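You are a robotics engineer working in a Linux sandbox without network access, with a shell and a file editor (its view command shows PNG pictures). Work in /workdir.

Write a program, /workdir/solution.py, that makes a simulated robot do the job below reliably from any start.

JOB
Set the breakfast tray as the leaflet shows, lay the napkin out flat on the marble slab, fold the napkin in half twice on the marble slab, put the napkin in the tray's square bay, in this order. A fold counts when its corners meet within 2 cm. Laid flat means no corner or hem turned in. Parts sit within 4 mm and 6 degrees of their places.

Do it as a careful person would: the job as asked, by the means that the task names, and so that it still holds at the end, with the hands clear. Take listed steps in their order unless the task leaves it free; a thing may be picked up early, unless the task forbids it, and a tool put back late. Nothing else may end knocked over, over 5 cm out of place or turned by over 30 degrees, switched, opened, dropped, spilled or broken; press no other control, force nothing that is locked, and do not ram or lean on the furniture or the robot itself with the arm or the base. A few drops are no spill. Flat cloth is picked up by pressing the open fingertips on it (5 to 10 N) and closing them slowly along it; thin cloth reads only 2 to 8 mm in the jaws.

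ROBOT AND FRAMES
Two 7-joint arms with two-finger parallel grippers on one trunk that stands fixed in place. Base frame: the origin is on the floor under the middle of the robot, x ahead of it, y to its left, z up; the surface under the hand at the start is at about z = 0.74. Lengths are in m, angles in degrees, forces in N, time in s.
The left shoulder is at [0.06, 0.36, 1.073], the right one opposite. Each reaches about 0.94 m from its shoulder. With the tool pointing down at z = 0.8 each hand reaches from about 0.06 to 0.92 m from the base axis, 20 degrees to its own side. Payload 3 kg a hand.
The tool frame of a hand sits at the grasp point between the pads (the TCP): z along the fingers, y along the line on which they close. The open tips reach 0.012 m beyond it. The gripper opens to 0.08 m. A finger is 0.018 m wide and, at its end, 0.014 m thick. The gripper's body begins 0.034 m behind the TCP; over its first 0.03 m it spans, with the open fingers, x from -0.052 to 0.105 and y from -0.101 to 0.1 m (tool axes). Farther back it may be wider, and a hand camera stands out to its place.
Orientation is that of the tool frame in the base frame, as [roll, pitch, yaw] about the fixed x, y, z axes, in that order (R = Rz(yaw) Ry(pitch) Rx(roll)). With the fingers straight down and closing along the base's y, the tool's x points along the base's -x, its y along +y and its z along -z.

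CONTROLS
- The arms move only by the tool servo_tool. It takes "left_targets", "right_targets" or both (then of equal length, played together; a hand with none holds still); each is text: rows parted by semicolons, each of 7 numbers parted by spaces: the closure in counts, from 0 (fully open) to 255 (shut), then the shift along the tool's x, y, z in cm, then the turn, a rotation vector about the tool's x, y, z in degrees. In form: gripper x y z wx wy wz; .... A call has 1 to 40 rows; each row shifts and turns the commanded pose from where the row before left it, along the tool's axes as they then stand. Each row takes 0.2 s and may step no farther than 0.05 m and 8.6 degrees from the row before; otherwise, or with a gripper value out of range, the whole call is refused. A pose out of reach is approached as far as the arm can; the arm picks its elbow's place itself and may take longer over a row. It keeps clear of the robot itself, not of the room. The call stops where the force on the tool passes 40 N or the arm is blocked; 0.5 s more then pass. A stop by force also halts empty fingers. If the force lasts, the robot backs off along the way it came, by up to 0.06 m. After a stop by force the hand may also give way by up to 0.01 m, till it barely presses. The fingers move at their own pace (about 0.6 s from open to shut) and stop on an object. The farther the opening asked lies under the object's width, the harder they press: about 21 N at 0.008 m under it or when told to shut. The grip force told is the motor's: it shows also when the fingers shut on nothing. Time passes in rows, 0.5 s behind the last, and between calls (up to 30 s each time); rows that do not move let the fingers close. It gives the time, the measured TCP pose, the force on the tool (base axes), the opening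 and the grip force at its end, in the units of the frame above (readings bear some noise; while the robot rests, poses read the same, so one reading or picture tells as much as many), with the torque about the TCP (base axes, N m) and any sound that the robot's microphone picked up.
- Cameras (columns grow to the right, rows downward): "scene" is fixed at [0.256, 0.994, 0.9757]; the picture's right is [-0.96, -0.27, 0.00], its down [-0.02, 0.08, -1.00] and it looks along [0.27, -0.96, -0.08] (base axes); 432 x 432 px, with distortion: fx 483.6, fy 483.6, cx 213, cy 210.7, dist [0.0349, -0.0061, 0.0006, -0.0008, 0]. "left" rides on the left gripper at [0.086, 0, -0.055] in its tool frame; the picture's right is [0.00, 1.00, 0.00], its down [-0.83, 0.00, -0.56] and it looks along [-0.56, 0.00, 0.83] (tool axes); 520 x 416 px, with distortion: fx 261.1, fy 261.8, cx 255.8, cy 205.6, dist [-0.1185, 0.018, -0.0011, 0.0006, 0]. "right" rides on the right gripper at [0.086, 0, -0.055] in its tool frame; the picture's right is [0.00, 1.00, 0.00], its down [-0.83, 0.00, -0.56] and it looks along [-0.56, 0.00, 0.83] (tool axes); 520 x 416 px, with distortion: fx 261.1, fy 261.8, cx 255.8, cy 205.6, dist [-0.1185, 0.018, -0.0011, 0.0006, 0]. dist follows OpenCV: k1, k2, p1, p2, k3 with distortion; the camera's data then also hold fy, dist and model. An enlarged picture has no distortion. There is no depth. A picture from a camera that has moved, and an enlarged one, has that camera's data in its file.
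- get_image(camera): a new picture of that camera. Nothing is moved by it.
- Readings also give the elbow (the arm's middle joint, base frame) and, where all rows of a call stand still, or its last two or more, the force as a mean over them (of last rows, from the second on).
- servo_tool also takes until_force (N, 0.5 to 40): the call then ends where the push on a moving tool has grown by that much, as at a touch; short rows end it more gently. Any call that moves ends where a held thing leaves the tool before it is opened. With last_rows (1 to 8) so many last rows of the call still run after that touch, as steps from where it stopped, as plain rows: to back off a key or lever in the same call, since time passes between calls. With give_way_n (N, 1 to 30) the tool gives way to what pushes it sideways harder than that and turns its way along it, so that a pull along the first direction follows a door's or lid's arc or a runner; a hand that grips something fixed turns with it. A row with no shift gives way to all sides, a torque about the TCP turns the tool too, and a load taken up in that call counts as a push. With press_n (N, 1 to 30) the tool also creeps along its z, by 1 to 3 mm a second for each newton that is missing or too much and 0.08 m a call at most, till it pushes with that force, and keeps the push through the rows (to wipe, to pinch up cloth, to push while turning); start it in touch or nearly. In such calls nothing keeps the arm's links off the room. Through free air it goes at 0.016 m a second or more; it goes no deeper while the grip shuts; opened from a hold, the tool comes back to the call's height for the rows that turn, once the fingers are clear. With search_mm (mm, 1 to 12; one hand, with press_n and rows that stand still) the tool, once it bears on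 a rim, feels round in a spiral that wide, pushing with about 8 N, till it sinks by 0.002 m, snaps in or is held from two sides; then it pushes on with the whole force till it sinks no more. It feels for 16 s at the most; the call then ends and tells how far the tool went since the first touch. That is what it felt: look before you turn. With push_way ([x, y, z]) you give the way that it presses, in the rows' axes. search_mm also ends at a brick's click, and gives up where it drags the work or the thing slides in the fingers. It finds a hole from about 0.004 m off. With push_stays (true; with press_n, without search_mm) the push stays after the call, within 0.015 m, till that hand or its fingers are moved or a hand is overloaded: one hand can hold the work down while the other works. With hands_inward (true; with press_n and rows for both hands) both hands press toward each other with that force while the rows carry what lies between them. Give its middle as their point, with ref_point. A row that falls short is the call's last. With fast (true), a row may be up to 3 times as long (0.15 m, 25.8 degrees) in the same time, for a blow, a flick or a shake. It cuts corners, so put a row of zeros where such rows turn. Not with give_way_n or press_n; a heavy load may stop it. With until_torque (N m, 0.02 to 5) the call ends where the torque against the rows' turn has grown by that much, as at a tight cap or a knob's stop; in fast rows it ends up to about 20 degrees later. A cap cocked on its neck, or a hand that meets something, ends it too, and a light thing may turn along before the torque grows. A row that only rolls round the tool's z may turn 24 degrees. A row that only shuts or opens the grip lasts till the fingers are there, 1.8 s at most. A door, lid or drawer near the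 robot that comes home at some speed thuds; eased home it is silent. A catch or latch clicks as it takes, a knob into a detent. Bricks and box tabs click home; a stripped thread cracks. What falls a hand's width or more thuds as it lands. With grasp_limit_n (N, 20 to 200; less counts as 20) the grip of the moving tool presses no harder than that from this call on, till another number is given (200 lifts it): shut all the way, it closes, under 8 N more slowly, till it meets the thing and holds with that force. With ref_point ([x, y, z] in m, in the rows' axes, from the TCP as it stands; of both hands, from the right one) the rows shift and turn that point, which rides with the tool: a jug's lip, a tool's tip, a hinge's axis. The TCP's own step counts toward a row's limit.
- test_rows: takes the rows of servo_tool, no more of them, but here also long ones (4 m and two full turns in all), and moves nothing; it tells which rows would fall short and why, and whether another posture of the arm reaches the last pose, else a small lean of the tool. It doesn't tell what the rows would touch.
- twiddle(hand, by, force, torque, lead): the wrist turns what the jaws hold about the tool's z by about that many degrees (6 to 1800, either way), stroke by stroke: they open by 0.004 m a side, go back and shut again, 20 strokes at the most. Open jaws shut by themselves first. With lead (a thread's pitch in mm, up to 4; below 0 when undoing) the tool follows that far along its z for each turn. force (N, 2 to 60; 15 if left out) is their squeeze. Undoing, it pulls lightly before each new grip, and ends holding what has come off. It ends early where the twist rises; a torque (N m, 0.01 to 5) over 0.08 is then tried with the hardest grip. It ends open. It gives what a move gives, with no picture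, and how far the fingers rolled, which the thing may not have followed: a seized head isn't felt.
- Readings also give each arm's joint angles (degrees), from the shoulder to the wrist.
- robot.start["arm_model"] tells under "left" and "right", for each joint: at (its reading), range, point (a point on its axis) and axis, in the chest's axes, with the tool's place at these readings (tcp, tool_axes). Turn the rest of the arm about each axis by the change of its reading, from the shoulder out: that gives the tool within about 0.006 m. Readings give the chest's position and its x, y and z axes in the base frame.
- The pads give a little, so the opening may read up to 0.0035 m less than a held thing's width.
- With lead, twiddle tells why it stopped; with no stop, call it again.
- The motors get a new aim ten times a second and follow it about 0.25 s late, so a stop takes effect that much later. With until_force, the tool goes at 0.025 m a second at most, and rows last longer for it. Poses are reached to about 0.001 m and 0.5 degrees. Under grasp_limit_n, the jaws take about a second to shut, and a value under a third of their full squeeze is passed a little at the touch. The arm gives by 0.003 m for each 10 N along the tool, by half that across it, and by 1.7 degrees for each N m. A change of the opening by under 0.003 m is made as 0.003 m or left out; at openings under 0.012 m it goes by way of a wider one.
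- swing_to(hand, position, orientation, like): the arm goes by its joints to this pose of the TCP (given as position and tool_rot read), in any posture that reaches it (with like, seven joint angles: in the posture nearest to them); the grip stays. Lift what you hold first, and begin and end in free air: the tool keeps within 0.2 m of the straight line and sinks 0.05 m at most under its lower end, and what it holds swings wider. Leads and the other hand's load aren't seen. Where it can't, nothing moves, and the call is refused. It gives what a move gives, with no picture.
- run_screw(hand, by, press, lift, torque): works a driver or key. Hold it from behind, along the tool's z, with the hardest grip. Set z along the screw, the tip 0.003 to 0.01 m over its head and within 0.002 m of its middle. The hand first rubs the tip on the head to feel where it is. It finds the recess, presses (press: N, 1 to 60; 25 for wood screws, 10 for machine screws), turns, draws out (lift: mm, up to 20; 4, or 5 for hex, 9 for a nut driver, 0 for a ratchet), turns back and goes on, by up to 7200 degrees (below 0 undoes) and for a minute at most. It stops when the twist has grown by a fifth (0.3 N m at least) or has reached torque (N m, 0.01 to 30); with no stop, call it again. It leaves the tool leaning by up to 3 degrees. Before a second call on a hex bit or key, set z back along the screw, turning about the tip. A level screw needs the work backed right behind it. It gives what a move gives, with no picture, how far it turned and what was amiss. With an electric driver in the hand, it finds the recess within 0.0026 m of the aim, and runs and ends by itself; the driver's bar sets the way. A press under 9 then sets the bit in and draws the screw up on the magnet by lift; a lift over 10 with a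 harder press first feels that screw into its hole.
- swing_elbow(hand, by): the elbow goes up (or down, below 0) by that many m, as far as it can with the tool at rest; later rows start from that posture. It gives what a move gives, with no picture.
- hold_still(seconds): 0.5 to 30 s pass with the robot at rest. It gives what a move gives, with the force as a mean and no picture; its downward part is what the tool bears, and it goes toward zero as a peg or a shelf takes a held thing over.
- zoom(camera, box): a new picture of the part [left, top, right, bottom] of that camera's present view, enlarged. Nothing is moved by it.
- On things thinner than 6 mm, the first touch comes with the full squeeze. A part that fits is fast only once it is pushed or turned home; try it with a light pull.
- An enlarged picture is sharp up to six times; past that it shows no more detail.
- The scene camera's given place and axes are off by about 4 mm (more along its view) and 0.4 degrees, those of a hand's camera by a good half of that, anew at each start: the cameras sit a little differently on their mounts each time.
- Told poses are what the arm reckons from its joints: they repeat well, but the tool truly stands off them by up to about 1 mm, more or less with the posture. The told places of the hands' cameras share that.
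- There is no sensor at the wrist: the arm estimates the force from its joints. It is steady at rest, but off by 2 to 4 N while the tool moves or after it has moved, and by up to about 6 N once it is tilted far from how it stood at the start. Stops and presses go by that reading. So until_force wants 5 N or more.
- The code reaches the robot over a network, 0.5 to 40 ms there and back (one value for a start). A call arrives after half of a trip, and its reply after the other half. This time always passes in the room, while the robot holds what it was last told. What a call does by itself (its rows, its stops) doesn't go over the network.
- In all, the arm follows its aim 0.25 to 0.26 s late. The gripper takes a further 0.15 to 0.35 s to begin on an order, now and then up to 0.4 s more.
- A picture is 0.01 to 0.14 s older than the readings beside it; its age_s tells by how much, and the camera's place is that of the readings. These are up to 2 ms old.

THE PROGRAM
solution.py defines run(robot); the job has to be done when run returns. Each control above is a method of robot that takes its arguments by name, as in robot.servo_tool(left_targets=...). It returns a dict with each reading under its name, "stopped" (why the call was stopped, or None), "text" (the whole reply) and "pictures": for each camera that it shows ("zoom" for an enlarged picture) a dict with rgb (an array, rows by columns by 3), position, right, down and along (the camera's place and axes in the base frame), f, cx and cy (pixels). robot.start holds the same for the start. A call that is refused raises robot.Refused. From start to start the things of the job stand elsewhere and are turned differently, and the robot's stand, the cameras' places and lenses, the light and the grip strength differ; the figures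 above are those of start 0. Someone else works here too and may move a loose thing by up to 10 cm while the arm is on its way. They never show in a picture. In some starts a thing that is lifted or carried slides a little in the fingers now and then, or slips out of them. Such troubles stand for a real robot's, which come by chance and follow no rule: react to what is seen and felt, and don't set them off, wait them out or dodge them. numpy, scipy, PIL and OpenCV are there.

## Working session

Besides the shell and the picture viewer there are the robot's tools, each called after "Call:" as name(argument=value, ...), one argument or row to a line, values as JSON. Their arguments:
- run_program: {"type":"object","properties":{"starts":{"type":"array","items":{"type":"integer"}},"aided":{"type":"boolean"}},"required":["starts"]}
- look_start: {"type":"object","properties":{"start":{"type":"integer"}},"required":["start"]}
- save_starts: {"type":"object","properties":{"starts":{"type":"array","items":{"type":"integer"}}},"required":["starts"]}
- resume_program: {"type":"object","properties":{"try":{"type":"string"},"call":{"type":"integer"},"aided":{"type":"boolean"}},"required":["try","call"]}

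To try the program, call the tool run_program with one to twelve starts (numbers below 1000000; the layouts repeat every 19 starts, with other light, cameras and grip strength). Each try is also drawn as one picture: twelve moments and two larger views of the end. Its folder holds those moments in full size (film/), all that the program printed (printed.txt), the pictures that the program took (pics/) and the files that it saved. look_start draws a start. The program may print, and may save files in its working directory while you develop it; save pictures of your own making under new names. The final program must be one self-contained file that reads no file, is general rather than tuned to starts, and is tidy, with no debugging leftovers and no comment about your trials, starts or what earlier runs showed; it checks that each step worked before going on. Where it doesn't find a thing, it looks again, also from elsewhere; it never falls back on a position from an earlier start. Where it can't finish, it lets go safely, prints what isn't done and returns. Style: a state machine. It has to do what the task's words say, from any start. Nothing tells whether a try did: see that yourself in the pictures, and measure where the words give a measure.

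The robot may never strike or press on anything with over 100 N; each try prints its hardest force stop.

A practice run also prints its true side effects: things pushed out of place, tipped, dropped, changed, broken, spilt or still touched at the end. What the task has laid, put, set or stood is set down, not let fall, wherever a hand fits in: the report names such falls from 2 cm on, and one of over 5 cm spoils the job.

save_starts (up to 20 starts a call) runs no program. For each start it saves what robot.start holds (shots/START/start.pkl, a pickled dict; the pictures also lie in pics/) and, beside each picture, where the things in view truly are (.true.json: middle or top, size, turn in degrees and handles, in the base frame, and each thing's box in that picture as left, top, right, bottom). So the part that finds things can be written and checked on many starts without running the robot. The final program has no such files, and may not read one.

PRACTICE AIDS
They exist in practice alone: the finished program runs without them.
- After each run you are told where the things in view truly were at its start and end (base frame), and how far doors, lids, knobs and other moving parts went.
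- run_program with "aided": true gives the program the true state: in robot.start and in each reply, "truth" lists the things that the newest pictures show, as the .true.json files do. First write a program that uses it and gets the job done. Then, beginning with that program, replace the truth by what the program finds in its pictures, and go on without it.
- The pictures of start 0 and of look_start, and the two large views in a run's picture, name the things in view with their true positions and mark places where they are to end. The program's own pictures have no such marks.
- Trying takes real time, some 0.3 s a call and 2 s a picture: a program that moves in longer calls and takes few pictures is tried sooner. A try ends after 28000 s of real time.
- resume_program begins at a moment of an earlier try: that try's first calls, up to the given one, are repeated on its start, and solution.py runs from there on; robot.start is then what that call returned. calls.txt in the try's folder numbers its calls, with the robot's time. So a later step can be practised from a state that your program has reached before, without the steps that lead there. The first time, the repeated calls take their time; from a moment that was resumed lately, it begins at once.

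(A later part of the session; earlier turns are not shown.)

Call:
run_program(
  starts=[400,401,402,403,404,405,406,407,408,409,410,411],
  aided=false,
)

```text
start 400: the program ran to its end; ended at 870 s after 503 calls; force stops 0; side effects: none; picture: runs/065_start400/film.png
truly, at the start (base frame, m): blue coffee beaker middle [0.672, 0.2, 0.773], turned -5.0 degrees; small honey pot middle [0.672, 0.307, 0.766], turned 75.0 degrees; yellow egg cup middle [0.588, 0.185, 0.763], turned -89.0 degrees; boiled egg middle [0.45, 0.362, 0.767], turned 161.0 degrees; salt shaker middle [0.512, 0.217, 0.769], turned 134.0 degrees; pepper shaker middle [0.744, 0.307, 0.769], turned 138.0 degrees; green butter pot middle [0.451, 0.226, 0.754], turned -135.0 degrees; napkin middle [0.537, -0.094, 0.753], its own corners [[0.565, -0.07, 0.74], [0.629, -0.139, 0.75], [0.541, -0.24, 0.741], [0.404, -0.033, 0.742]], 35% lying open; marble slab top [0.595, -0.06, 0.74], turned 90.0 degrees; tray's square bay top [0.521, -0.406, 0.747], turned -90.0 degrees; wooden egg rest middle [0.56, 0.32, 0.749], turned -90.0 degrees; fat ball middle [0.455, 0.45, 0.781], turned -90.0 degrees; breakfast tray middle [0.588, -0.406, 0.756], turned -90.0 degrees; fat ball middle [0.455, 0.53, 0.781], turned -90.0 degrees; red feeder roof middle [0.625, 0.5, 0.78], turned 0.0 degrees; breakfast leaflet middle [0.821, -0.058, 0.873], turned -88.0 degrees
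truly, at the end (base frame, m): blue coffee beaker middle [0.727, -0.478, 0.78], turned -80.0 degrees; small honey pot middle [0.726, -0.334, 0.773], turned 91.0 degrees; yellow egg cup middle [0.71, -0.405, 0.77], turned -105.0 degrees; boiled egg middle [0.71, -0.405, 0.802], turned 101.0 degrees; salt shaker middle [0.655, -0.335, 0.776], turned 44.0 degrees; pepper shaker middle [0.655, -0.476, 0.776], turned -12.0 degrees; green butter pot middle [0.651, -0.406, 0.761], turned -149.0 degrees; napkin middle [0.521, -0.398, 0.749], its own corners [[0.446, -0.317, 0.752], [0.445, -0.321, 0.751], [0.445, -0.32, 0.75], [0.447, -0.321, 0.756]], 25% lying open; marble slab top [0.595, -0.06, 0.74], turned 90.0 degrees; tray's square bay top [0.521, -0.406, 0.747], turned -90.0 degrees; fat ball middle [0.455, 0.53, 0.781], turned -90.0 degrees; slotted plant pot middle [0.455, -0.61, 0.771], turned -90.0 degrees; level float middle [0.54, -0.605, 0.785], turned -90.0 degrees; slotted plant pot middle [0.455, -0.693, 0.771], turned -90.0 degrees; cork stopper middle [0.615, -0.603, 0.765], turned -90.0 degrees; red feeder roof middle [0.625, 0.5, 0.78], turned 0.0 degrees
The tray is set, and the napkin lies folded in its bay.

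start 401: the program ran to its end; ended at 1845 s after 990 calls; force stops 0; side effects: none; picture: runs/065_start401/film.png
truly, at the start (base frame, m): blue coffee beaker middle [0.672, 0.186, 0.773], turned 3.0 degrees; small honey pot middle [0.627, 0.346, 0.766], turned 31.0 degrees; yellow egg cup middle [0.807, 0.224, 0.763], turned 154.0 degrees; boiled egg middle [0.515, 0.178, 0.767], turned 150.0 degrees; salt shaker middle [0.61, 0.202, 0.769], turned -177.0 degrees; pepper shaker middle [0.435, 0.189, 0.769], turned -88.0 degrees; green butter pot middle [0.377, 0.278, 0.754], turned 22.0 degrees; napkin middle [0.513, -0.109, 0.757], its own corners [[0.552, -0.064, 0.741], [0.596, -0.12, 0.759], [0.563, -0.176, 0.749], [0.392, -0.033, 0.741]], 31% lying open; marble slab top [0.545, -0.06, 0.74], turned 90.0 degrees; tray's square bay top [0.471, -0.406, 0.747], turned -90.0 degrees; wooden egg rest middle [0.51, 0.32, 0.749], turned -90.0 degrees; red feeder roof middle [0.575, 0.5, 0.78], turned 0.0 degrees; fat ball middle [0.405, 0.45, 0.781], turned -90.0 degrees; breakfast tray middle [0.538, -0.406, 0.756], turned -90.0 degrees; fat ball middle [0.405, 0.53, 0.781], turned -90.0 degrees; breakfast leaflet middle [0.826, -0.055, 0.873], turned -89.0 degrees
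truly, at the end (base frame, m): blue coffee beaker middle [0.676, -0.478, 0.78], turned -56.0 degrees; small honey pot middle [0.676, -0.332, 0.773], turned 91.0 degrees; yellow egg cup middle [0.661, -0.406, 0.77], turned 123.0 degrees; boiled egg middle [0.661, -0.406, 0.802], turned 130.0 degrees; salt shaker middle [0.604, -0.335, 0.776], turned 109.0 degrees; pepper shaker middle [0.604, -0.476, 0.776], turned -148.0 degrees; green butter pot middle [0.6, -0.406, 0.761], turned -78.0 degrees; napkin middle [0.469, -0.401, 0.751], its own corners [[0.397, -0.321, 0.751], [0.394, -0.326, 0.751], [0.388, -0.325, 0.751], [0.392, -0.322, 0.752]], 25% lying open; marble slab top [0.545, -0.06, 0.74], turned 90.0 degrees; tray's square bay top [0.471, -0.406, 0.747], turned -90.0 degrees; fat ball middle [0.405, 0.53, 0.781], turned -90.0 degrees; fat ball middle [0.405, 0.61, 0.781], turned -90.0 degrees; slotted plant pot middle [0.405, -0.61, 0.771], turned -90.0 degrees; fat ball middle [0.405, 0.45, 0.781], turned -90.0 degrees; level float middle [0.49, -0.605, 0.785], turned -90.0 degrees; slotted plant pot middle [0.405, -0.693, 0.771], turned -90.0 degrees
Trouble while folding the napkin: the napkin's end was not well caught.
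Trouble while folding the napkin: the napkin's end was not well caught.
Trouble while folding the napkin: the napkin's end was not well caught.
Trouble while folding the napkin: the napkin's end was not well caught.
The tray is set, and the napkin lies folded in its bay.

start 402: the program ran to its end; ended at 1452 s after 1081 calls; force stops 0; side effects: none; picture: runs/065_start402/film.png
truly, at the start (base frame, m): blue coffee beaker middle [0.787, 0.339, 0.773], turned 45.0 degrees; small honey pot middle [0.689, 0.233, 0.766], turned 94.0 degrees; yellow egg cup middle [0.587, 0.296, 0.763], turned -83.0 degrees; boiled egg middle [0.428, 0.277, 0.767], turned 45.0 degrees; salt shaker middle [0.414, 0.415, 0.769], turned 1.0 degrees; pepper shaker middle [0.497, 0.42, 0.769], turned -18.0 degrees; green butter pot middle [0.529, 0.227, 0.754], turned 25.0 degrees; napkin middle [0.565, 0.051, 0.757], its own corners [[0.599, 0.079, 0.74], [0.652, 0.035, 0.771], [0.554, -0.025, 0.741], [0.473, 0.148, 0.742]], 33% lying open; marble slab top [0.595, -0.01, 0.74], turned 90.0 degrees; tray's square bay top [0.521, -0.356, 0.747], turned -90.0 degrees; wooden egg rest middle [0.56, 0.37, 0.749], turned -90.0 degrees; fat ball middle [0.455, 0.5, 0.781], turned -90.0 degrees; red feeder roof middle [0.625, 0.55, 0.78], turned 0.0 degrees; fat ball middle [0.455, 0.58, 0.781], turned -90.0 degrees; breakfast tray middle [0.588, -0.356, 0.756], turned -90.0 degrees; breakfast leaflet middle [0.854, -0.005, 0.873], turned -91.0 degrees
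truly, at the end (base frame, m): blue coffee beaker middle [0.765, -0.481, 0.78], turned -134.0 degrees; small honey pot middle [0.764, -0.336, 0.773], turned 142.0 degrees; yellow egg cup middle [0.749, -0.409, 0.77], turned -129.0 degrees; boiled egg middle [0.749, -0.409, 0.802], turned -6.0 degrees; salt shaker middle [0.694, -0.339, 0.776], turned -35.0 degrees; pepper shaker middle [0.506, -0.149, 0.769], turned -124.0 degrees; green butter pot middle [0.689, -0.41, 0.761], turned 80.0 degrees; napkin middle [0.565, 0.051, 0.757], its own corners [[0.599, 0.079, 0.74], [0.652, 0.035, 0.771], [0.554, -0.025, 0.741], [0.473, 0.148, 0.742]], 33% lying open; marble slab top [0.595, -0.01, 0.74], turned 90.0 degrees; tray's square bay top [0.559, -0.409, 0.747], turned -90.0 degrees; fat ball middle [0.455, 0.58, 0.781], turned -90.0 degrees; slotted plant pot middle [0.455, -0.56, 0.771], turned -90.0 degrees; fat ball middle [0.455, 0.5, 0.781], turned -90.0 degrees; fat ball middle [0.455, 0.66, 0.781], turned -90.0 degrees; slotted plant pot middle [0.455, -0.643, 0.771], turned -90.0 degrees; level float middle [0.54, -0.555, 0.785], turned -90.0 degrees
Trouble while seating a part: the honey pot is not where it was.
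Trouble while seating a part: the right hand was stopped on its way (stopped in row 19 (right hand): the held thing left the tool; the commanded pose is now the measured one).
Trouble while seating a part: no hand can get at the pepper shaker.
Trouble while seating a part: no hand can get at the pepper shaker.
Trouble while seating a part: no hand can get at the pepper shaker.
Trouble while seating a part: no hand can get at the pepper shaker.
Trouble while seating a part: no hand can get at the pepper shaker.
Trouble while seating a part: no hand can get at the pepper shaker.
Trouble while seating a part: no hand can get at the pepper shaker.
Trouble while seating a part: no hand can get at the pepper shaker.
Trouble while seating a part: no hand can get at the pepper shaker.
Trouble while seating a part: no hand can get at the pepper shaker.
Trouble while seating a part: no hand can get at the pepper shaker.
Trouble while seating a part: no hand can get at the pepper shaker.
Trouble while seating a part: no hand can get at the pepper shaker.
Gave up putting a held part aside. Not done: seat the pepper shaker, lay the napkin flat and fold it once, fold it a second time, put it in the bay.

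start 403: the program ran to its end; ended at 2411 s after 1271 calls; force stops 0; side effects: none; picture: runs/065_start403/film.png
truly, at the start (base frame, m): blue coffee beaker middle [0.742, 0.414, 0.773], turned -73.0 degrees; small honey pot middle [0.644, 0.435, 0.766], turned 94.0 degrees; yellow egg cup middle [0.421, 0.345, 0.763], turned 30.0 degrees; boiled egg middle [0.739, 0.501, 0.767], turned 53.0 degrees; salt shaker middle [0.387, 0.495, 0.769], turned -3.0 degrees; pepper shaker middle [0.602, 0.37, 0.769], turned 33.0 degrees; green butter pot middle [0.365, 0.44, 0.754], turned 70.0 degrees; napkin middle [0.522, 0.062, 0.757], its own corners [[0.542, 0.096, 0.741], [0.621, 0.05, 0.767], [0.554, -0.043, 0.741], [0.385, 0.116, 0.741]], 37% lying open; marble slab top [0.545, 0.09, 0.74], turned 90.0 degrees; tray's square bay top [0.471, -0.256, 0.747], turned -90.0 degrees; wooden egg rest middle [0.51, 0.47, 0.749], turned -90.0 degrees; fat ball middle [0.405, 0.6, 0.781], turned -90.0 degrees; breakfast tray middle [0.538, -0.256, 0.756], turned -90.0 degrees; red feeder roof middle [0.575, 0.65, 0.78], turned 0.0 degrees; fat ball middle [0.405, 0.68, 0.781], turned -90.0 degrees
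truly, at the end (base frame, m): blue coffee beaker middle [0.676, -0.329, 0.78], turned 167.0 degrees; small honey pot middle [0.676, -0.185, 0.773], turned 28.0 degrees; yellow egg cup middle [0.661, -0.256, 0.77], turned -30.0 degrees; boiled egg middle [0.661, -0.256, 0.802], turned -142.0 degrees; salt shaker middle [0.606, -0.186, 0.776], turned -48.0 degrees; pepper shaker middle [0.605, -0.326, 0.776], turned -39.0 degrees; green butter pot middle [0.6, -0.254, 0.761], turned 22.0 degrees; napkin middle [0.47, -0.257, 0.75], its own corners [[0.394, -0.188, 0.748], [0.392, -0.179, 0.762], [0.392, -0.172, 0.751], [0.394, -0.191, 0.75]], 26% lying open; marble slab top [0.545, 0.09, 0.74], turned 90.0 degrees; tray's square bay top [0.471, -0.256, 0.747], turned -90.0 degrees; fat ball middle [0.405, 0.6, 0.781], turned -90.0 degrees; slotted plant pot middle [0.405, -0.543, 0.771], turned -90.0 degrees; slotted plant pot middle [0.405, -0.626, 0.771], turned -90.0 degrees; fat ball middle [0.405, 0.68, 0.781], turned -90.0 degrees; slotted plant pot middle [0.405, -0.46, 0.771], turned -90.0 degrees; parsley seedling middle [0.405, -0.703, 0.787], turned -90.0 degrees
Trouble while seating a part: the pepper shaker is not where it was.
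The tray is set, and the napkin lies folded in its bay.

start 404: the program ran to its end; ended at 1252 s after 658 calls; force stops 0; side effects: none; picture: runs/065_start404/film.png
truly, at the start (base frame, m): blue coffee beaker middle [0.81, 0.248, 0.773], turned 38.0 degrees; small honey pot middle [0.751, 0.333, 0.766], turned -120.0 degrees; yellow egg cup middle [0.634, 0.227, 0.763], turned -93.0 degrees; boiled egg middle [0.71, 0.234, 0.767], turned -140.0 degrees; salt shaker middle [0.544, 0.224, 0.769], turned 178.0 degrees; pepper shaker middle [0.489, 0.233, 0.769], turned -145.0 degrees; green butter pot middle [0.444, 0.177, 0.754], turned 81.0 degrees; napkin middle [0.638, -0.044, 0.756], its own corners [[0.654, -0.016, 0.741], [0.733, -0.039, 0.743], [0.705, -0.144, 0.742], [0.497, 0.008, 0.741]], 34% lying open; marble slab top [0.645, -0.06, 0.74], turned 90.0 degrees; tray's square bay top [0.571, -0.406, 0.747], turned -90.0 degrees; breakfast tray middle [0.638, -0.406, 0.756], turned -90.0 degrees; wooden egg rest middle [0.61, 0.32, 0.749], turned -90.0 degrees; level float middle [0.59, -0.605, 0.785], turned -90.0 degrees; fat ball middle [0.505, 0.45, 0.781], turned -90.0 degrees; cork stopper middle [0.665, -0.603, 0.765], turned -90.0 degrees; slotted plant pot middle [0.505, -0.61, 0.771], turned -90.0 degrees
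truly, at the end (base frame, m): blue coffee beaker middle [0.777, -0.479, 0.78], turned -81.0 degrees; small honey pot middle [0.776, -0.335, 0.773], turned -45.0 degrees; yellow egg cup middle [0.761, -0.407, 0.77], turned -124.0 degrees; boiled egg middle [0.761, -0.407, 0.802], turned 146.0 degrees; salt shaker middle [0.705, -0.337, 0.776], turned 148.0 degrees; pepper shaker middle [0.704, -0.476, 0.776], turned 155.0 degrees; green butter pot middle [0.702, -0.406, 0.761], turned 7.0 degrees; napkin middle [0.57, -0.399, 0.75], its own corners [[0.497, -0.316, 0.749], [0.494, -0.32, 0.748], [0.492, -0.327, 0.748], [0.5, -0.317, 0.755]], 25% lying open; marble slab top [0.645, -0.06, 0.74], turned 90.0 degrees; tray's square bay top [0.571, -0.406, 0.747], turned -90.0 degrees; fat ball middle [0.505, 0.53, 0.781], turned -90.0 degrees; fat ball middle [0.505, 0.61, 0.781], turned -90.0 degrees; slotted plant pot middle [0.505, -0.61, 0.771], turned -90.0 degrees; fat ball middle [0.505, 0.45, 0.781], turned -90.0 degrees; slotted plant pot middle [0.505, -0.693, 0.771], turned -90.0 degrees; short roof peg middle [0.5, 0.697, 0.767], turned -90.0 degrees
The tray is set, and the napkin lies folded in its bay.

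start 405: the program ran to its end; ended at 993 s after 577 calls; force stops 0; side effects: none; picture: runs/065_start405/film.png
truly, at the start (base frame, m): blue coffee beaker middle [0.737, 0.303, 0.773], turned 148.0 degrees; small honey pot middle [0.827, 0.339, 0.766], turned 22.0 degrees; yellow egg cup middle [0.624, 0.276, 0.763], turned 163.0 degrees; boiled egg middle [0.533, 0.246, 0.767], turned 13.0 degrees; salt shaker middle [0.69, 0.405, 0.769], turned -18.0 degrees; pepper shaker middle [0.488, 0.315, 0.769], turned 83.0 degrees; green butter pot middle [0.478, 0.37, 0.754], turned 176.0 degrees; napkin middle [0.621, -0.013, 0.755], its own corners [[0.653, 0.0, 0.741], [0.675, -0.08, 0.741], [0.563, -0.176, 0.741], [0.544, 0.111, 0.741]], 40% lying open; marble slab top [0.645, -0.01, 0.74], turned 90.0 degrees; tray's square bay top [0.571, -0.356, 0.747], turned -90.0 degrees; breakfast tray middle [0.638, -0.356, 0.756], turned -90.0 degrees; wooden egg rest middle [0.61, 0.37, 0.749], turned -90.0 degrees; fat ball middle [0.505, 0.5, 0.781], turned -90.0 degrees; slotted plant pot middle [0.505, -0.56, 0.771], turned -90.0 degrees; level float middle [0.59, -0.555, 0.785], turned -90.0 degrees; cork stopper middle [0.665, -0.553, 0.765], turned -90.0 degrees
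truly, at the end (base frame, m): blue coffee beaker middle [0.775, -0.427, 0.78], turned -17.0 degrees; small honey pot middle [0.775, -0.283, 0.773], turned 23.0 degrees; yellow egg cup middle [0.761, -0.355, 0.77], turned 117.0 degrees; boiled egg middle [0.761, -0.355, 0.802], turned -32.0 degrees; salt shaker middle [0.705, -0.286, 0.776], turned -63.0 degrees; pepper shaker middle [0.705, -0.425, 0.776], turned 7.0 degrees; green butter pot middle [0.699, -0.355, 0.761], turned -171.0 degrees; napkin middle [0.564, -0.351, 0.75], its own corners [[0.485, -0.273, 0.75], [0.486, -0.275, 0.749], [0.49, -0.278, 0.748], [0.484, -0.274, 0.75]], 25% lying open; marble slab top [0.645, -0.01, 0.74], turned 90.0 degrees; tray's square bay top [0.571, -0.356, 0.747], turned -90.0 degrees; fat ball middle [0.505, 0.58, 0.781], turned -90.0 degrees; fat ball middle [0.505, 0.5, 0.781], turned -90.0 degrees; slotted plant pot middle [0.505, -0.56, 0.771], turned -90.0 degrees; fat ball middle [0.505, 0.66, 0.781], turned -90.0 degrees; slotted plant pot middle [0.505, -0.643, 0.771], turned -90.0 degrees; level float middle [0.59, -0.555, 0.785], turned -90.0 degrees
The tray is set, and the napkin lies folded in its bay.

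start 406: the program ran to its end; ended at 975 s after 535 calls; force stops 0; side effects: none; picture: runs/065_start406/film.png
truly, at the start (base frame, m): blue coffee beaker middle [0.793, 0.245, 0.773], turned 3.0 degrees; small honey pot middle [0.454, 0.31, 0.766], turned 166.0 degrees; yellow egg cup middle [0.704, 0.204, 0.763], turned 140.0 degrees; boiled egg middle [0.671, 0.292, 0.767], turned -22.0 degrees; salt shaker middle [0.493, 0.371, 0.769], turned 16.0 degrees; pepper shaker middle [0.427, 0.217, 0.769], turned 45.0 degrees; green butter pot middle [0.591, 0.216, 0.754], turned 87.0 degrees; napkin middle [0.581, -0.077, 0.755], its own corners [[0.612, -0.044, 0.741], [0.671, -0.105, 0.741], [0.61, -0.187, 0.744], [0.451, 0.006, 0.741]], 36% lying open; marble slab top [0.595, -0.06, 0.74], turned 90.0 degrees; tray's square bay top [0.521, -0.406, 0.747], turned -90.0 degrees; wooden egg rest middle [0.56, 0.32, 0.749], turned -90.0 degrees; fat ball middle [0.455, 0.45, 0.781], turned -90.0 degrees; breakfast tray middle [0.588, -0.406, 0.756], turned -90.0 degrees; fat ball middle [0.455, 0.53, 0.781], turned -90.0 degrees; red feeder roof middle [0.625, 0.5, 0.78], turned 0.0 degrees; fat ball middle [0.455, 0.61, 0.781], turned -90.0 degrees
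truly, at the end (base frame, m): blue coffee beaker middle [0.727, -0.478, 0.78], turned -147.0 degrees; small honey pot middle [0.725, -0.334, 0.773], turned 167.0 degrees; yellow egg cup middle [0.711, -0.406, 0.77], turned 125.0 degrees; boiled egg middle [0.71, -0.406, 0.802], turned -82.0 degrees; salt shaker middle [0.655, -0.336, 0.776], turned -14.0 degrees; pepper shaker middle [0.655, -0.475, 0.776], turned -15.0 degrees; green butter pot middle [0.649, -0.405, 0.761], turned 16.0 degrees; napkin middle [0.52, -0.399, 0.75], its own corners [[0.444, -0.321, 0.75], [0.442, -0.322, 0.748], [0.442, -0.325, 0.748], [0.447, -0.322, 0.755]], 25% lying open; marble slab top [0.595, -0.06, 0.74], turned 90.0 degrees; tray's square bay top [0.521, -0.406, 0.747], turned -90.0 degrees; fat ball middle [0.455, 0.53, 0.781], turned -90.0 degrees; fat ball middle [0.455, 0.61, 0.781], turned -90.0 degrees; slotted plant pot middle [0.455, -0.61, 0.771], turned -90.0 degrees; fat ball middle [0.455, 0.45, 0.781], turned -90.0 degrees; level float middle [0.54, -0.605, 0.785], turned -90.0 degrees; slotted plant pot middle [0.455, -0.693, 0.771], turned -90.0 degrees
The tray is set, and the napkin lies folded in its bay.

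start 407: the program ran to its end; ended at 984 s after 568 calls; force stops 0; side effects: none; picture: runs/065_start407/film.png
truly, at the start (base frame, m): blue coffee beaker middle [0.757, 0.23, 0.773], turned 67.0 degrees; small honey pot middle [0.475, 0.257, 0.766], turned -92.0 degrees; yellow egg cup middle [0.727, 0.346, 0.763], turned -162.0 degrees; boiled egg middle [0.647, 0.236, 0.767], turned 109.0 degrees; salt shaker middle [0.576, 0.249, 0.769], turned 47.0 degrees; pepper shaker middle [0.534, 0.413, 0.769], turned -35.0 degrees; green butter pot middle [0.467, 0.365, 0.754], turned -56.0 degrees; napkin middle [0.64, -0.015, 0.755], its own corners [[0.679, 0.011, 0.741], [0.732, -0.07, 0.762], [0.636, -0.119, 0.741], [0.548, 0.088, 0.741]], 36% lying open; marble slab top [0.645, -0.01, 0.74], turned 90.0 degrees; tray's square bay top [0.571, -0.356, 0.747], turned -90.0 degrees; breakfast tray middle [0.638, -0.356, 0.756], turned -90.0 degrees; wooden egg rest middle [0.61, 0.37, 0.749], turned -90.0 degrees; level float middle [0.59, -0.555, 0.785], turned -90.0 degrees; slotted plant pot middle [0.505, -0.56, 0.771], turned -90.0 degrees; fat ball middle [0.505, 0.5, 0.781], turned -90.0 degrees; cork stopper middle [0.665, -0.553, 0.765], turned -90.0 degrees
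truly, at the end (base frame, m): blue coffee beaker middle [0.778, -0.428, 0.78], turned -83.0 degrees; small honey pot middle [0.775, -0.285, 0.773], turned -77.0 degrees; yellow egg cup middle [0.76, -0.355, 0.77], turned 147.0 degrees; boiled egg middle [0.76, -0.355, 0.802], turned 46.0 degrees; salt shaker middle [0.706, -0.285, 0.776], turned -42.0 degrees; pepper shaker middle [0.704, -0.425, 0.776], turned -40.0 degrees; green butter pot middle [0.699, -0.355, 0.761], turned -130.0 degrees; napkin middle [0.57, -0.349, 0.75], its own corners [[0.499, -0.267, 0.75], [0.493, -0.268, 0.75], [0.492, -0.271, 0.749], [0.498, -0.27, 0.75]], 26% lying open; marble slab top [0.645, -0.01, 0.74], turned 90.0 degrees; tray's square bay top [0.571, -0.356, 0.747], turned -90.0 degrees; fat ball middle [0.505, 0.58, 0.781], turned -90.0 degrees; fat ball middle [0.505, 0.5, 0.781], turned -90.0 degrees; slotted plant pot middle [0.505, -0.56, 0.771], turned -90.0 degrees; slotted plant pot middle [0.505, -0.643, 0.771], turned -90.0 degrees; level float middle [0.59, -0.555, 0.785], turned -90.0 degrees; slotted plant pot middle [0.505, -0.726, 0.771], turned -90.0 degrees
Trouble while folding the napkin: the napkin's end was not well caught.
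The tray is set, and the napkin lies folded in its bay.

start 408: the program ran to its end; ended at 897 s after 555 calls; force stops 0; side effects: none; picture: runs/065_start408/film.png
truly, at the start (base frame, m): blue coffee beaker middle [0.734, 0.238, 0.773], turned 49.0 degrees; small honey pot middle [0.582, 0.312, 0.766], turned -177.0 degrees; yellow egg cup middle [0.604, 0.179, 0.763], turned 91.0 degrees; boiled egg middle [0.411, 0.304, 0.767], turned 22.0 degrees; salt shaker middle [0.406, 0.202, 0.769], turned -168.0 degrees; pepper shaker middle [0.337, 0.308, 0.769], turned 6.0 degrees; green butter pot middle [0.339, 0.187, 0.754], turned -107.0 degrees; napkin middle [0.444, -0.107, 0.754], its own corners [[0.47, -0.067, 0.741], [0.533, -0.132, 0.742], [0.438, -0.238, 0.741], [0.295, -0.041, 0.741]], 40% lying open; marble slab top [0.495, -0.06, 0.74], turned 90.0 degrees; tray's square bay top [0.421, -0.406, 0.747], turned -90.0 degrees; breakfast tray middle [0.488, -0.406, 0.756], turned -90.0 degrees; breakfast leaflet middle [0.764, -0.063, 0.873], turned -86.0 degrees; wooden egg rest middle [0.46, 0.32, 0.749], turned -90.0 degrees; red feeder roof middle [0.525, 0.5, 0.78], turned 0.0 degrees
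truly, at the end (base frame, m): blue coffee beaker middle [0.625, -0.479, 0.78], turned -57.0 degrees; small honey pot middle [0.626, -0.334, 0.773], turned -132.0 degrees; yellow egg cup middle [0.611, -0.406, 0.77], turned 76.0 degrees; boiled egg middle [0.611, -0.406, 0.802], turned -7.0 degrees; salt shaker middle [0.554, -0.336, 0.776], turned 103.0 degrees; pepper shaker middle [0.555, -0.477, 0.776], turned -69.0 degrees; green butter pot middle [0.55, -0.405, 0.761], turned -152.0 degrees; napkin middle [0.419, -0.4, 0.75], its own corners [[0.345, -0.319, 0.752], [0.345, -0.321, 0.75], [0.341, -0.322, 0.751], [0.344, -0.319, 0.753]], 25% lying open; marble slab top [0.495, -0.06, 0.74], turned 90.0 degrees; tray's square bay top [0.421, -0.406, 0.747], turned -90.0 degrees; fat ball middle [0.355, 0.53, 0.781], turned -90.0 degrees; fat ball middle [0.355, 0.61, 0.781], turned -90.0 degrees; level float middle [0.44, -0.605, 0.785], turned -90.0 degrees; slotted plant pot middle [0.355, -0.61, 0.771], turned -90.0 degrees; fat ball middle [0.355, 0.45, 0.781], turned -90.0 degrees; red feeder roof middle [0.525, 0.5, 0.78], turned 0.0 degrees
The tray is set, and the napkin lies folded in its bay.

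start 409: the program ran to its end; ended at 1076 s after 608 calls; force stops 0; side effects: none; picture: runs/065_start409/film.png
truly, at the start (base frame, m): blue coffee beaker middle [0.683, 0.288, 0.773], turned -123.0 degrees; small honey pot middle [0.837, 0.403, 0.766], turned -150.0 degrees; yellow egg cup middle [0.565, 0.287, 0.763], turned -112.0 degrees; boiled egg middle [0.578, 0.421, 0.772], turned -108.0 degrees; salt shaker middle [0.663, 0.413, 0.769], turned 47.0 degrees; pepper shaker middle [0.763, 0.352, 0.769], turned 172.0 degrees; green butter pot middle [0.411, 0.303, 0.754], turned -161.0 degrees; napkin middle [0.606, 0.014, 0.755], its own corners [[0.626, 0.041, 0.741], [0.688, -0.016, 0.741], [0.604, -0.111, 0.741], [0.472, 0.086, 0.741]], 37% lying open; marble slab top [0.595, 0.04, 0.74], turned 90.0 degrees; tray's square bay top [0.521, -0.306, 0.747], turned -90.0 degrees; wooden egg rest middle [0.578, 0.421, 0.749], turned -108.0 degrees; fat ball middle [0.455, 0.55, 0.781], turned -90.0 degrees; red feeder roof middle [0.625, 0.6, 0.78], turned 0.0 degrees; fat ball middle [0.455, 0.63, 0.781], turned -90.0 degrees; breakfast tray middle [0.588, -0.306, 0.756], turned -90.0 degrees; fat ball middle [0.455, 0.71, 0.781], turned -90.0 degrees
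truly, at the end (base frame, m): blue coffee beaker middle [0.727, -0.378, 0.78], turned 71.0 degrees; small honey pot middle [0.725, -0.233, 0.773], turned 134.0 degrees; yellow egg cup middle [0.711, -0.304, 0.77], turned -161.0 degrees; boiled egg middle [0.711, -0.304, 0.802], turned -138.0 degrees; salt shaker middle [0.655, -0.235, 0.776], turned -27.0 degrees; pepper shaker middle [0.655, -0.374, 0.776], turned 97.0 degrees; green butter pot middle [0.649, -0.304, 0.761], turned 117.0 degrees; napkin middle [0.52, -0.3, 0.75], its own corners [[0.446, -0.218, 0.753], [0.448, -0.223, 0.751], [0.444, -0.22, 0.751], [0.445, -0.221, 0.753]], 25% lying open; marble slab top [0.595, 0.04, 0.74], turned 90.0 degrees; tray's square bay top [0.521, -0.306, 0.747], turned -90.0 degrees; fat ball middle [0.455, 0.55, 0.781], turned -90.0 degrees; fat ball middle [0.455, 0.63, 0.781], turned -90.0 degrees; slotted plant pot middle [0.455, -0.593, 0.771], turned -90.0 degrees; slotted plant pot middle [0.455, -0.51, 0.771], turned -90.0 degrees; slotted plant pot middle [0.455, -0.676, 0.771], turned -90.0 degrees; fat ball middle [0.455, 0.71, 0.781], turned -90.0 degrees
Trouble while seating a part: the egg cup is not where it was.
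The tray is set, and the napkin lies folded in its bay.

start 410: the program ran to its end; ended at 1094 s after 575 calls; force stops 0; side effects: none; picture: runs/065_start410/film.png
truly, at the start (base frame, m): blue coffee beaker middle [0.659, 0.195, 0.773], turned -113.0 degrees; small honey pot middle [0.793, 0.238, 0.766], turned 173.0 degrees; yellow egg cup middle [0.545, 0.133, 0.763], turned 20.0 degrees; boiled egg middle [0.455, 0.139, 0.767], turned -95.0 degrees; salt shaker middle [0.344, 0.288, 0.769], turned -51.0 degrees; pepper shaker middle [0.437, 0.24, 0.769], turned -164.0 degrees; green butter pot middle [0.372, 0.205, 0.754], turned -31.0 degrees; napkin middle [0.489, -0.18, 0.757], its own corners [[0.507, -0.141, 0.741], [0.588, -0.185, 0.768], [0.512, -0.279, 0.741], [0.342, -0.117, 0.741]], 36% lying open; marble slab top [0.545, -0.11, 0.74], turned 90.0 degrees; tray's square bay top [0.471, -0.456, 0.747], turned -90.0 degrees; breakfast tray middle [0.538, -0.456, 0.756], turned -90.0 degrees; breakfast leaflet middle [0.834, -0.031, 0.873], turned -91.0 degrees; wooden egg rest middle [0.51, 0.27, 0.749], turned -90.0 degrees; clear sight tube middle [0.635, -0.655, 0.774], turned -90.0 degrees; cork stopper middle [0.565, -0.653, 0.765], turned -90.0 degrees; red feeder roof middle [0.575, 0.45, 0.78], turned 0.0 degrees
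truly, at the end (base frame, m): blue coffee beaker middle [0.677, -0.528, 0.78], turned 157.0 degrees; small honey pot middle [0.676, -0.386, 0.773], turned -157.0 degrees; yellow egg cup middle [0.66, -0.456, 0.77], turned -24.0 degrees; boiled egg middle [0.66, -0.456, 0.802], turned -155.0 degrees; salt shaker middle [0.604, -0.386, 0.776], turned -160.0 degrees; pepper shaker middle [0.605, -0.526, 0.776], turned 136.0 degrees; green butter pot middle [0.599, -0.455, 0.761], turned -96.0 degrees; napkin middle [0.467, -0.454, 0.75], its own corners [[0.394, -0.384, 0.748], [0.389, -0.387, 0.748], [0.392, -0.36, 0.749], [0.386, -0.379, 0.757]], 27% lying open; marble slab top [0.545, -0.11, 0.74], turned 90.0 degrees; tray's square bay top [0.471, -0.456, 0.747], turned -90.0 degrees; fat ball middle [0.405, 0.48, 0.781], turned -90.0 degrees; slotted plant pot middle [0.405, -0.66, 0.771], turned -90.0 degrees; level float middle [0.49, -0.655, 0.785], turned -90.0 degrees; fat ball middle [0.405, 0.4, 0.781], turned -90.0 degrees; slotted plant pot middle [0.405, -0.743, 0.771], turned -90.0 degrees; cork stopper middle [0.565, -0.653, 0.765], turned -90.0 degrees
The tray is set, and the napkin lies folded in its bay.

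start 411: the program ran to its end; ended at 910 s after 519 calls; force stops 0; side effects: none; picture: runs/065_start411/film.png
truly, at the start (base frame, m): blue coffee beaker middle [0.719, 0.211, 0.773], turned -146.0 degrees; small honey pot middle [0.83, 0.221, 0.766], turned 34.0 degrees; yellow egg cup middle [0.75, 0.333, 0.763], turned -42.0 degrees; boiled egg middle [0.627, 0.196, 0.767], turned -132.0 degrees; salt shaker middle [0.554, 0.193, 0.769], turned -176.0 degrees; pepper shaker middle [0.527, 0.251, 0.769], turned -90.0 degrees; green butter pot middle [0.442, 0.302, 0.754], turned 92.0 degrees; napkin middle [0.588, -0.06, 0.755], its own corners [[0.611, -0.02, 0.741], [0.678, -0.07, 0.741], [0.615, -0.14, 0.741], [0.462, 0.007, 0.741]], 36% lying open; marble slab top [0.645, -0.06, 0.74], turned 90.0 degrees; tray's square bay top [0.571, -0.406, 0.747], turned -90.0 degrees; fat ball middle [0.505, 0.61, 0.781], turned -90.0 degrees; short roof peg middle [0.5, 0.697, 0.767], turned -90.0 degrees; fat ball middle [0.505, 0.53, 0.781], turned -90.0 degrees; short roof peg middle [0.545, 0.697, 0.767], turned -90.0 degrees; fat ball middle [0.505, 0.45, 0.781], turned -90.0 degrees; breakfast tray middle [0.638, -0.406, 0.756], turned -90.0 degrees
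truly, at the end (base frame, m): blue coffee beaker middle [0.777, -0.478, 0.78], turned 94.0 degrees; small honey pot middle [0.775, -0.333, 0.773], turned 34.0 degrees; yellow egg cup middle [0.761, -0.406, 0.77], turned -58.0 degrees; boiled egg middle [0.761, -0.406, 0.802], turned -147.0 degrees; salt shaker middle [0.706, -0.336, 0.776], turned 94.0 degrees; pepper shaker middle [0.705, -0.476, 0.776], turned -149.0 degrees; green butter pot middle [0.701, -0.405, 0.761], turned 47.0 degrees; napkin middle [0.566, -0.401, 0.75], its own corners [[0.489, -0.321, 0.749], [0.489, -0.325, 0.749], [0.488, -0.323, 0.748], [0.49, -0.324, 0.75]], 26% lying open; marble slab top [0.645, -0.06, 0.74], turned 90.0 degrees; tray's square bay top [0.571, -0.406, 0.747], turned -90.0 degrees; fat ball middle [0.505, 0.53, 0.781], turned -90.0 degrees; fat ball middle [0.505, 0.61, 0.781], turned -90.0 degrees; slotted plant pot middle [0.505, -0.61, 0.771], turned -90.0 degrees; fat ball middle [0.505, 0.45, 0.781], turned -90.0 degrees; slotted plant pot middle [0.505, -0.693, 0.771], turned -90.0 degrees; level float middle [0.59, -0.605, 0.785], turned -90.0 degrees
The tray is set, and the napkin lies folded in its bay.
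```

```bash
cd /workdir; cp solution.py /tmp/final_065.py; cp -r src /tmp/src_065; ls runs/065_start402 runs/065_start402/pics | head -150 | tr '\n' ' '; echo; grep -n "left the tool" runs/065_start402/calls.txt | cut -c1-300; sed -n 1,5p runs/065_start402/calls.txt | cut -c1-300; nproc; uptime
```

```text
runs/065_start402: calls.txt film film.png pics printed.txt solution.py  runs/065_start402/pics: 000_left.json 000_left.png 000_right.json 000_right.png 000_scene.json 000_scene.png 004_right.json 004_right.png 006_right.json 006_right.png 009_right.json 009_right.png 013_right.json 013_right.png 017_right.json 017_right.png 021_right.json 021_right.png 028_left.json 028_left.png 031_left.json 031_left.png 036_left.json 036_left.png 040_left.json 040_left.png 043_left.json 043_left.png 047_left.json 047_left.png 050_left.json 050_left.png 060_right.json 060_right.png 063_right.json 063_right.png 069_right.json 069_right.png 078_right.json 078_right.png 083_right.json 083_right.png 086_right.json 086_right.png 093_right.json 093_right.png 1003_left.json 1003_left.png 1010_right.json 1010_right.png 1013_right.json 1013_right.png 1017_right.json 1017_right.png 1025_right.json 1025_right.png 1028_right.json 1028_right.png 102_right.json 102_right.png 1032_right.json 1032_right.png 1038_left.json 1038_left.png 1042_left.json 1042_left.png 1046_left.json 1046_left.png 1049_left.json 1049_left.png 1053_left.json 1053_left.png 1057_left.json 1057_left.png 1061_left.json 1061_left.png 1068_right.json 1068_right.png 1070_right.json 1070_right.png 1074_right.json 1074_right.png 1082_right.json 1082_right.png 1085_right.json 1085_right.png 1088_right.json 1088_right.png 1094_left.json 1094_left.png 1097_left.json 1097_left.png 109_left.json 109_left.png 1100_left.json 1100_left.png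 1103_left.json 1103_left.png 1107_left.json 1107_left.png 1111_left.json 1111_left.png 1115_left.json 1115_left.png 1121_right.json 1121_right.png 1124_right.json 1124_right.png 1128_right.json 1128_right.png 115_right.json 115_right.png 118_right.json 118_right.png 124_left.json 124_left.png 127_left.json 127_left.png 131_left.json 131_left.png 134_left.json 134_left.png 137_left.json 137_left.png 141_left.json 141_left.png 145_left.json 145_left.png 151_left.json 151_left.png 153_left.json 153_left.png 159_left.json 159_left.png 170_right.json 170_right.png 173_right.json 173_right.png 178_right.json 178_right.png 185_right.json 
1 3.9 s servo_tool
2 7.7 s servo_tool
3 7.8 s get_image
4 9.8 s servo_tool
5 9.8 s get_image
2
 06:46:08 up 19:45,  0 users,  load average: 0.27, 0.11, 0.04
```

View /workdir/runs/065_start402/film.png

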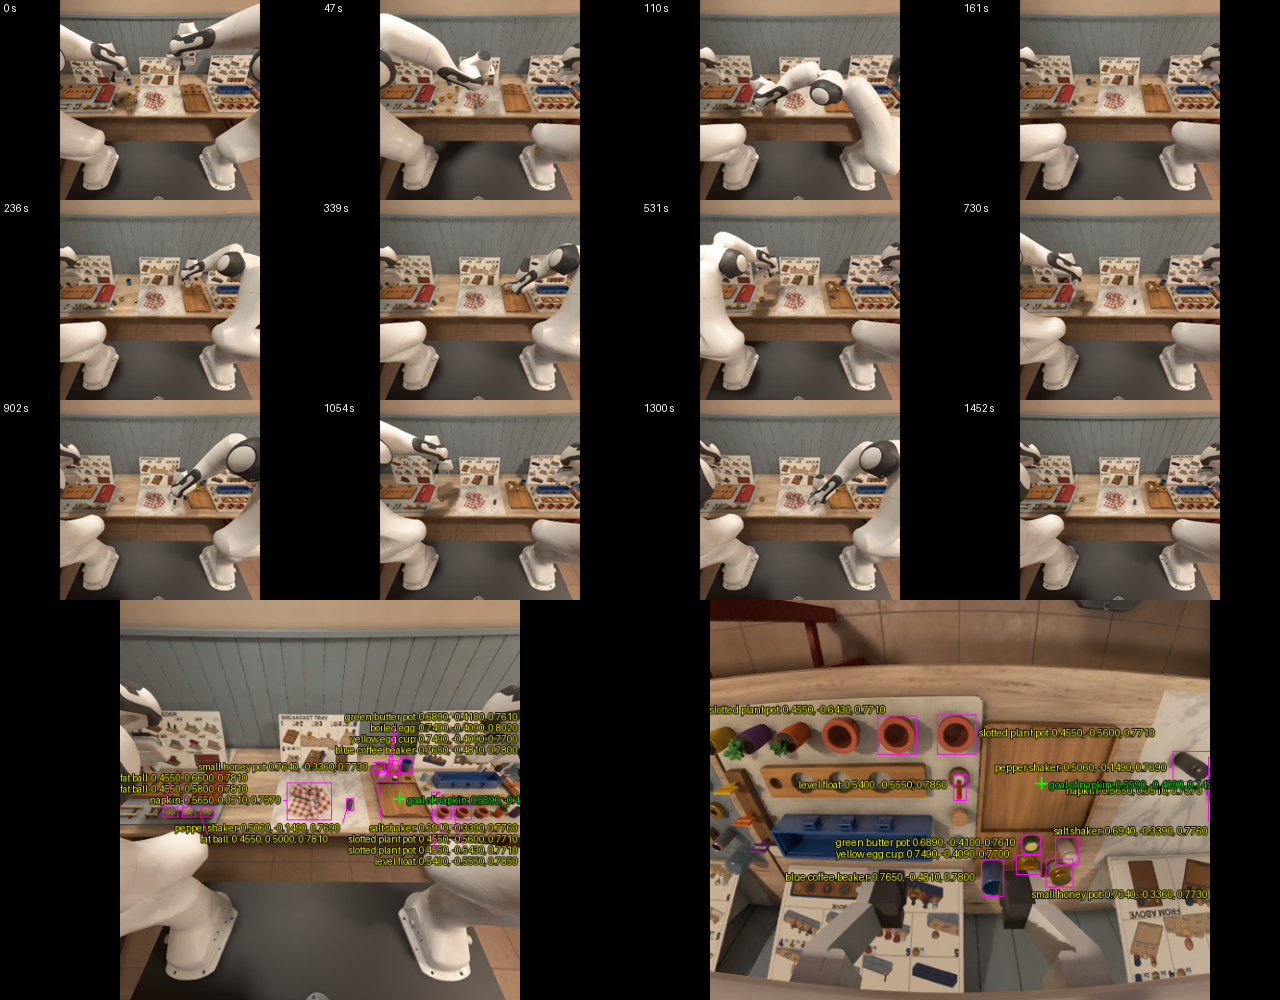

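```bash
cd /workdir; awk '{printf "%s:%s:%s ", $1, int($2), substr($4,1,5)} NR%14==0{print ""}' runs/065_start402/calls.txt | sed -n '24,42p'; ls runs/065_start402/pics | grep png | sort -n | tr '\n' ' ' | sed 's/.png//g; s/_right/r/g; s/_left/l/g'; cat dev/bases.txt | tail -3; cat dev/mkh.py; cat dev/h.py | cut -c1-200 | head -30; cat dev/x_job.py
```

```text
323:464:get_i 324:467:servo 325:467:get_i 326:468:servo 327:468:test_ 328:475:servo 329:475:get_i 330:476:servo 331:477:servo 332:478:servo 333:480:servo 334:480:test_ 335:488:servo 336:489:swing 
337:489:test_ 338:489:test_ 339:495:servo 340:495:get_i 341:498:servo 342:498:get_i 343:499:servo 344:499:test_ 345:503:servo 346:503:test_ 347:506:servo 348:506:get_i 349:507:test_ 350:509:servo 
351:509:get_i 352:509:test_ 353:513:servo 354:513:get_i 355:513:test_ 356:518:servo 357:518:test_ 358:521:servo 359:521:get_i 360:521:test_ 361:524:servo 362:524:get_i 363:524:test_ 364:527:servo 
365:527:get_i 366:528:test_ 367:531:servo 368:531:get_i 369:531:test_ 370:535:servo 371:535:get_i 372:535:test_ 373:537:servo 374:537:get_i 375:537:test_ 376:541:servo 377:542:swing 378:542:get_i 
379:543:test_ 380:548:servo 381:548:test_ 382:554:servo 383:555:swing 384:555:get_i 385:555:test_ 386:558:servo 387:558:get_i 388:558:test_ 389:561:servo 390:561:get_i 391:573:test_ 392:579:servo 
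393:579:get_i 394:579:test_ 395:583:servo 396:583:get_i 397:583:test_ 398:586:servo 399:586:get_i 400:587:test_ 401:590:servo 402:590:get_i 403:591:test_ 404:591:test_ 405:596:servo 406:597:swing 
407:599:servo 408:600:servo 409:600:test_ 410:606:servo 411:607:swing 412:607:get_i 413:607:servo 414:610:servo 415:611:servo 416:613:servo 417:613:test_ 418:613:test_ 419:619:servo 420:619:get_i 
421:622:servo 422:623:servo 423:623:get_i 424:624:servo 425:624:test_ 426:626:servo 427:626:get_i 428:627:servo 429:629:servo 430:630:servo 431:632:servo 432:632:test_ 433:637:servo 434:637:get_i 
435:637:test_ 436:639:servo 437:639:get_i 438:640:test_ 439:643:servo 440:643:get_i 441:643:test_ 442:648:servo 443:648:test_ 444:651:servo 445:651:get_i 446:651:test_ 447:655:servo 448:655:get_i 
449:655:test_ 450:658:servo 451:658:get_i 452:658:test_ 453:661:servo 454:661:get_i 455:661:test_ 456:665:servo 457:666:swing 458:666:get_i 459:666:test_ 460:668:servo 461:669:swing 462:669:get_i 
463:669:test_ 464:673:servo 465:673:swing 466:674:get_i 467:675:test_ 468:680:servo 469:680:test_ 470:680:test_ 471:686:servo 472:686:get_i 473:689:servo 474:690:servo 475:690:servo 476:691:servo 
477:691:get_i 478:692:servo 479:693:test_ 480:694:servo 481:694:get_i 482:695:servo 483:697:servo 484:698:servo 485:700:servo 486:700:test_ 487:705:servo 488:705:get_i 489:705:test_ 490:708:servo 
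491:708:get_i 492:708:test_ 493:712:servo 494:712:test_ 495:715:servo 496:716:swing 497:716:get_i 498:716:test_ 499:719:servo 500:719:get_i 501:719:test_ 502:722:servo 503:722:get_i 504:723:test_ 
505:726:servo 506:726:get_i 507:726:test_ 508:730:servo 509:731:swing 510:731:get_i 511:731:test_ 512:733:servo 513:734:swing 514:734:get_i 515:734:test_ 516:738:servo 517:738:swing 518:738:get_i 
519:740:test_ 520:745:servo 521:745:test_ 522:745:test_ 523:751:servo 524:751:get_i 525:754:servo 526:755:servo 527:755:get_i 528:756:servo 529:756:test_ 530:758:servo 531:758:get_i 532:758:servo 
533:760:servo 534:762:servo 535:763:servo 536:764:test_ 537:768:servo 538:768:get_i 539:769:test_ 540:771:servo 541:771:get_i 542:771:test_ 543:774:servo 544:774:get_i 545:775:test_ 546:779:servo 
547:779:test_ 548:783:servo 549:784:swing 550:784:get_i 551:784:test_ 552:787:servo 553:787:get_i 554:787:test_ 555:790:servo 556:790:get_i 557:791:test_ 558:794:servo 559:794:get_i 560:794:test_ 
561:798:servo 562:799:swing 563:799:get_i 564:799:test_ 565:801:servo 566:802:swing 567:802:get_i 568:802:test_ 569:805:servo 570:806:swing 571:806:get_i 572:808:test_ 573:813:servo 574:813:test_ 
575:813:test_ 576:818:servo 577:818:get_i 578:821:servo 579:822:servo 580:823:servo 581:823:get_i 582:824:servo 583:824:test_ 584:826:servo 585:826:get_i 586:827:servo 587:829:servo 588:830:servo 
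000l 000r 000_scene 004r 006r 009r 013r 017r 021r 028l 031l 036l 040l 043l 047l 050l 060r 063r 069r 078r 083r 086r 093r 102r 109l 115r 118r 124l 127l 131l 134l 137l 141l 145l 151l 153l 159l 170r 173r 178r 185r 192l 197l 202l 214r 219r 223r 232r 236r 242r 247r 255r 260r 269r 271r 277r 285r 292l 295l 299l 312r 315r 319r 325r 330r 338r 341r 345r 354r 360l 362l 367l 378r 380r 387r 390r 393r 398l 401l 404l 408l 411l 414l 418l 424r 427r 431r 434r 437r 440r 443r 454r 462r 466r 470r 477r 480r 483r 488l 491l 495l 498l 502l 506l 510l 516r 521r 526r 533r 536r 542l 545l 548l 551l 556l 560l 564l 570r 573r 577r 584r 588r 591r 597l 600l 603l 606l 610l 614l 618l 625r 629r 633r 640r 643r 646r 652l 657l 661l 665l 669l 673l 677l 683r 686r 690r 698r 701r 707l 711l 715l 719l 723l 727l 731l 738r 741r 745r 752r 755r 761l 764l 767l 770l 774l 779l 783l 789r 792r 796r 803r 806r 809r 815l 820l 824l 828l 832l 836l 840l 846r 851r 855r 862r 865r 872l 875l 878l 881l 884l 888l 892l 898r 902r 906r 914r 917r 920r 926l 929l 932l 935l 939l 943l 947l 953r 957r 961r 969r 972r 976r 982l 985l 988l 991l 995l 999l 1003l 1010r 1013r 1017r 1025r 1028r 1032r 1038l 1042l 1046l 1049l 1053l 1057l 1061l 1068r 1070r 1074r 1082r 1085r 1088r 1094l 1097l 1100l 1103l 1107l 1111l 1115l 1121r 1124r 1128r 060_start323
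060_start322
import re,glob,numpy as np
T=[]
for d in ['015_start5','015_start6','016_start14','015_start4','015_start12','015_start13']+[l.strip() for l in open('/workdir/dev/bases.txt')]:
    L=open(f'/workdir/runs/{d}/log.txt').read(); A=lambda s:[float(x) for x in s.split()]
    m=re.findall(r'\[(.*?)\]',re.search(r'^slab.*',L,re.M)[0]); e=dict(name=d,slab=A(m[0]),tray=A(m[1]),leaflet=A(m[2]))
    for h in ('left','right'): e[h]=[A(x) for x in re.findall(r'\[(.*?)\]',re.search(f'^calib {h}.*',L,re.M)[0])]
    import json; e['cam']=json.load(open(f'/workdir/runs/{d}/pics/000_scene.json'))['position']
    T.append(e)
open('/workdir/dev/h.py','w').write('BASES = '+repr(T)+'''
def harness(robot):
    if 'left_position' not in robot.start or 'left_joint angles' not in robot.start:
        robot.start = robot.hold_still(seconds=0.5)
    cell = Cell(robot); a, r = cell.arms, cell.room
    for h in HANDS:
        if a.reading[h + '_gripper_force'] > 5: a.closure[h] = 255
    _SC['p'] = p = robot.get_image(camera='scene')['pictures']['scene']
    e = min(BASES, key=lambda e: norm(np.subtract(e['cam'], p['position'])))
    r.slab, r.tray, r.leaflet = (np.array(e[k]) for k in ('slab', 'tray', 'leaflet')); _SC['S'] = r.slab
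    for h in HANDS: a.correction[h], a.white[h] = map(np.array, e[h])
    for n, (x, y, _) in WELLS.items(): r.parts[n] = (lift(to_world(r.tray, [x, y]), TRAY_FLOOR), UP)
    r.chart(); print('BASE', e['name'], r.slab, r.leaflet)
    return cell, NapkinHandler(cell)
''')
BASES = [{'name': '015_start5', 'slab': [0.6447, -0.062, 0.0], 'tray': [0.6367, -0.4055, 0.0], 'leaflet': [0.8147, -0.0407, -0.0096], 'left': [[0.0004, 0.0001, -0.0032, 0.002, 0.0022, 0.0043, -0.0004,
def harness(robot):
    if 'left_position' not in robot.start or 'left_joint angles' not in robot.start:
        robot.start = robot.hold_still(seconds=0.5)
    cell = Cell(robot); a, r = cell.arms, cell.room
    for h in HANDS:
        if a.reading[h + '_gripper_force'] > 5: a.closure[h] = 255
    _SC['p'] = p = robot.get_image(camera='scene')['pictures']['scene']
    e = min(BASES, key=lambda e: norm(np.subtract(e['cam'], p['position'])))
    r.slab, r.tray, r.leaflet = (np.array(e[k]) for k in ('slab', 'tray', 'leaflet')); _SC['S'] = r.slab
    for h in HANDS: a.correction[h], a.white[h] = map(np.array, e[h])
    for n, (x, y, _) in WELLS.items(): r.parts[n] = (lift(to_world(r.tray, [x, y]), TRAY_FLOOR), UP)
    r.chart(); print('BASE', e['name'], r.slab, r.leaflet)
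    return cell, NapkinHandler(cell)
def run(robot):
    cell, n = harness(robot); job = Job(robot); job.cell, job.arms, job.room, job.napkin = cell, cell.arms, cell.room, n
    job.setter = TraySetter(cell); job.setter.find_tray = lambda: 0
    job.tries[State.SMOOTH] = globals().get("SMOOTHED", 0); n.folds = globals().get('FOLDS'); n.heading = globals().get('HEADING', 0.0)
    state, k = State.READ_NAPKIN, 0
    while state not in (State.LAST_CHECK, State.FREE_NAPKIN) and k < globals().get('STEPS', 22):
        k += 1; step, after, _ = job.states[state]; job.visits[state] += 1
        print('==', state.name, job.arms.reading['clock']); before = state
        try:
            state = step(); watch(job, before)
        except Trouble as t:
            print('Trouble', t); state = after
        if state is State.SPREAD and not globals().get('MAY_SPREAD'): break
    print('END', state)
```

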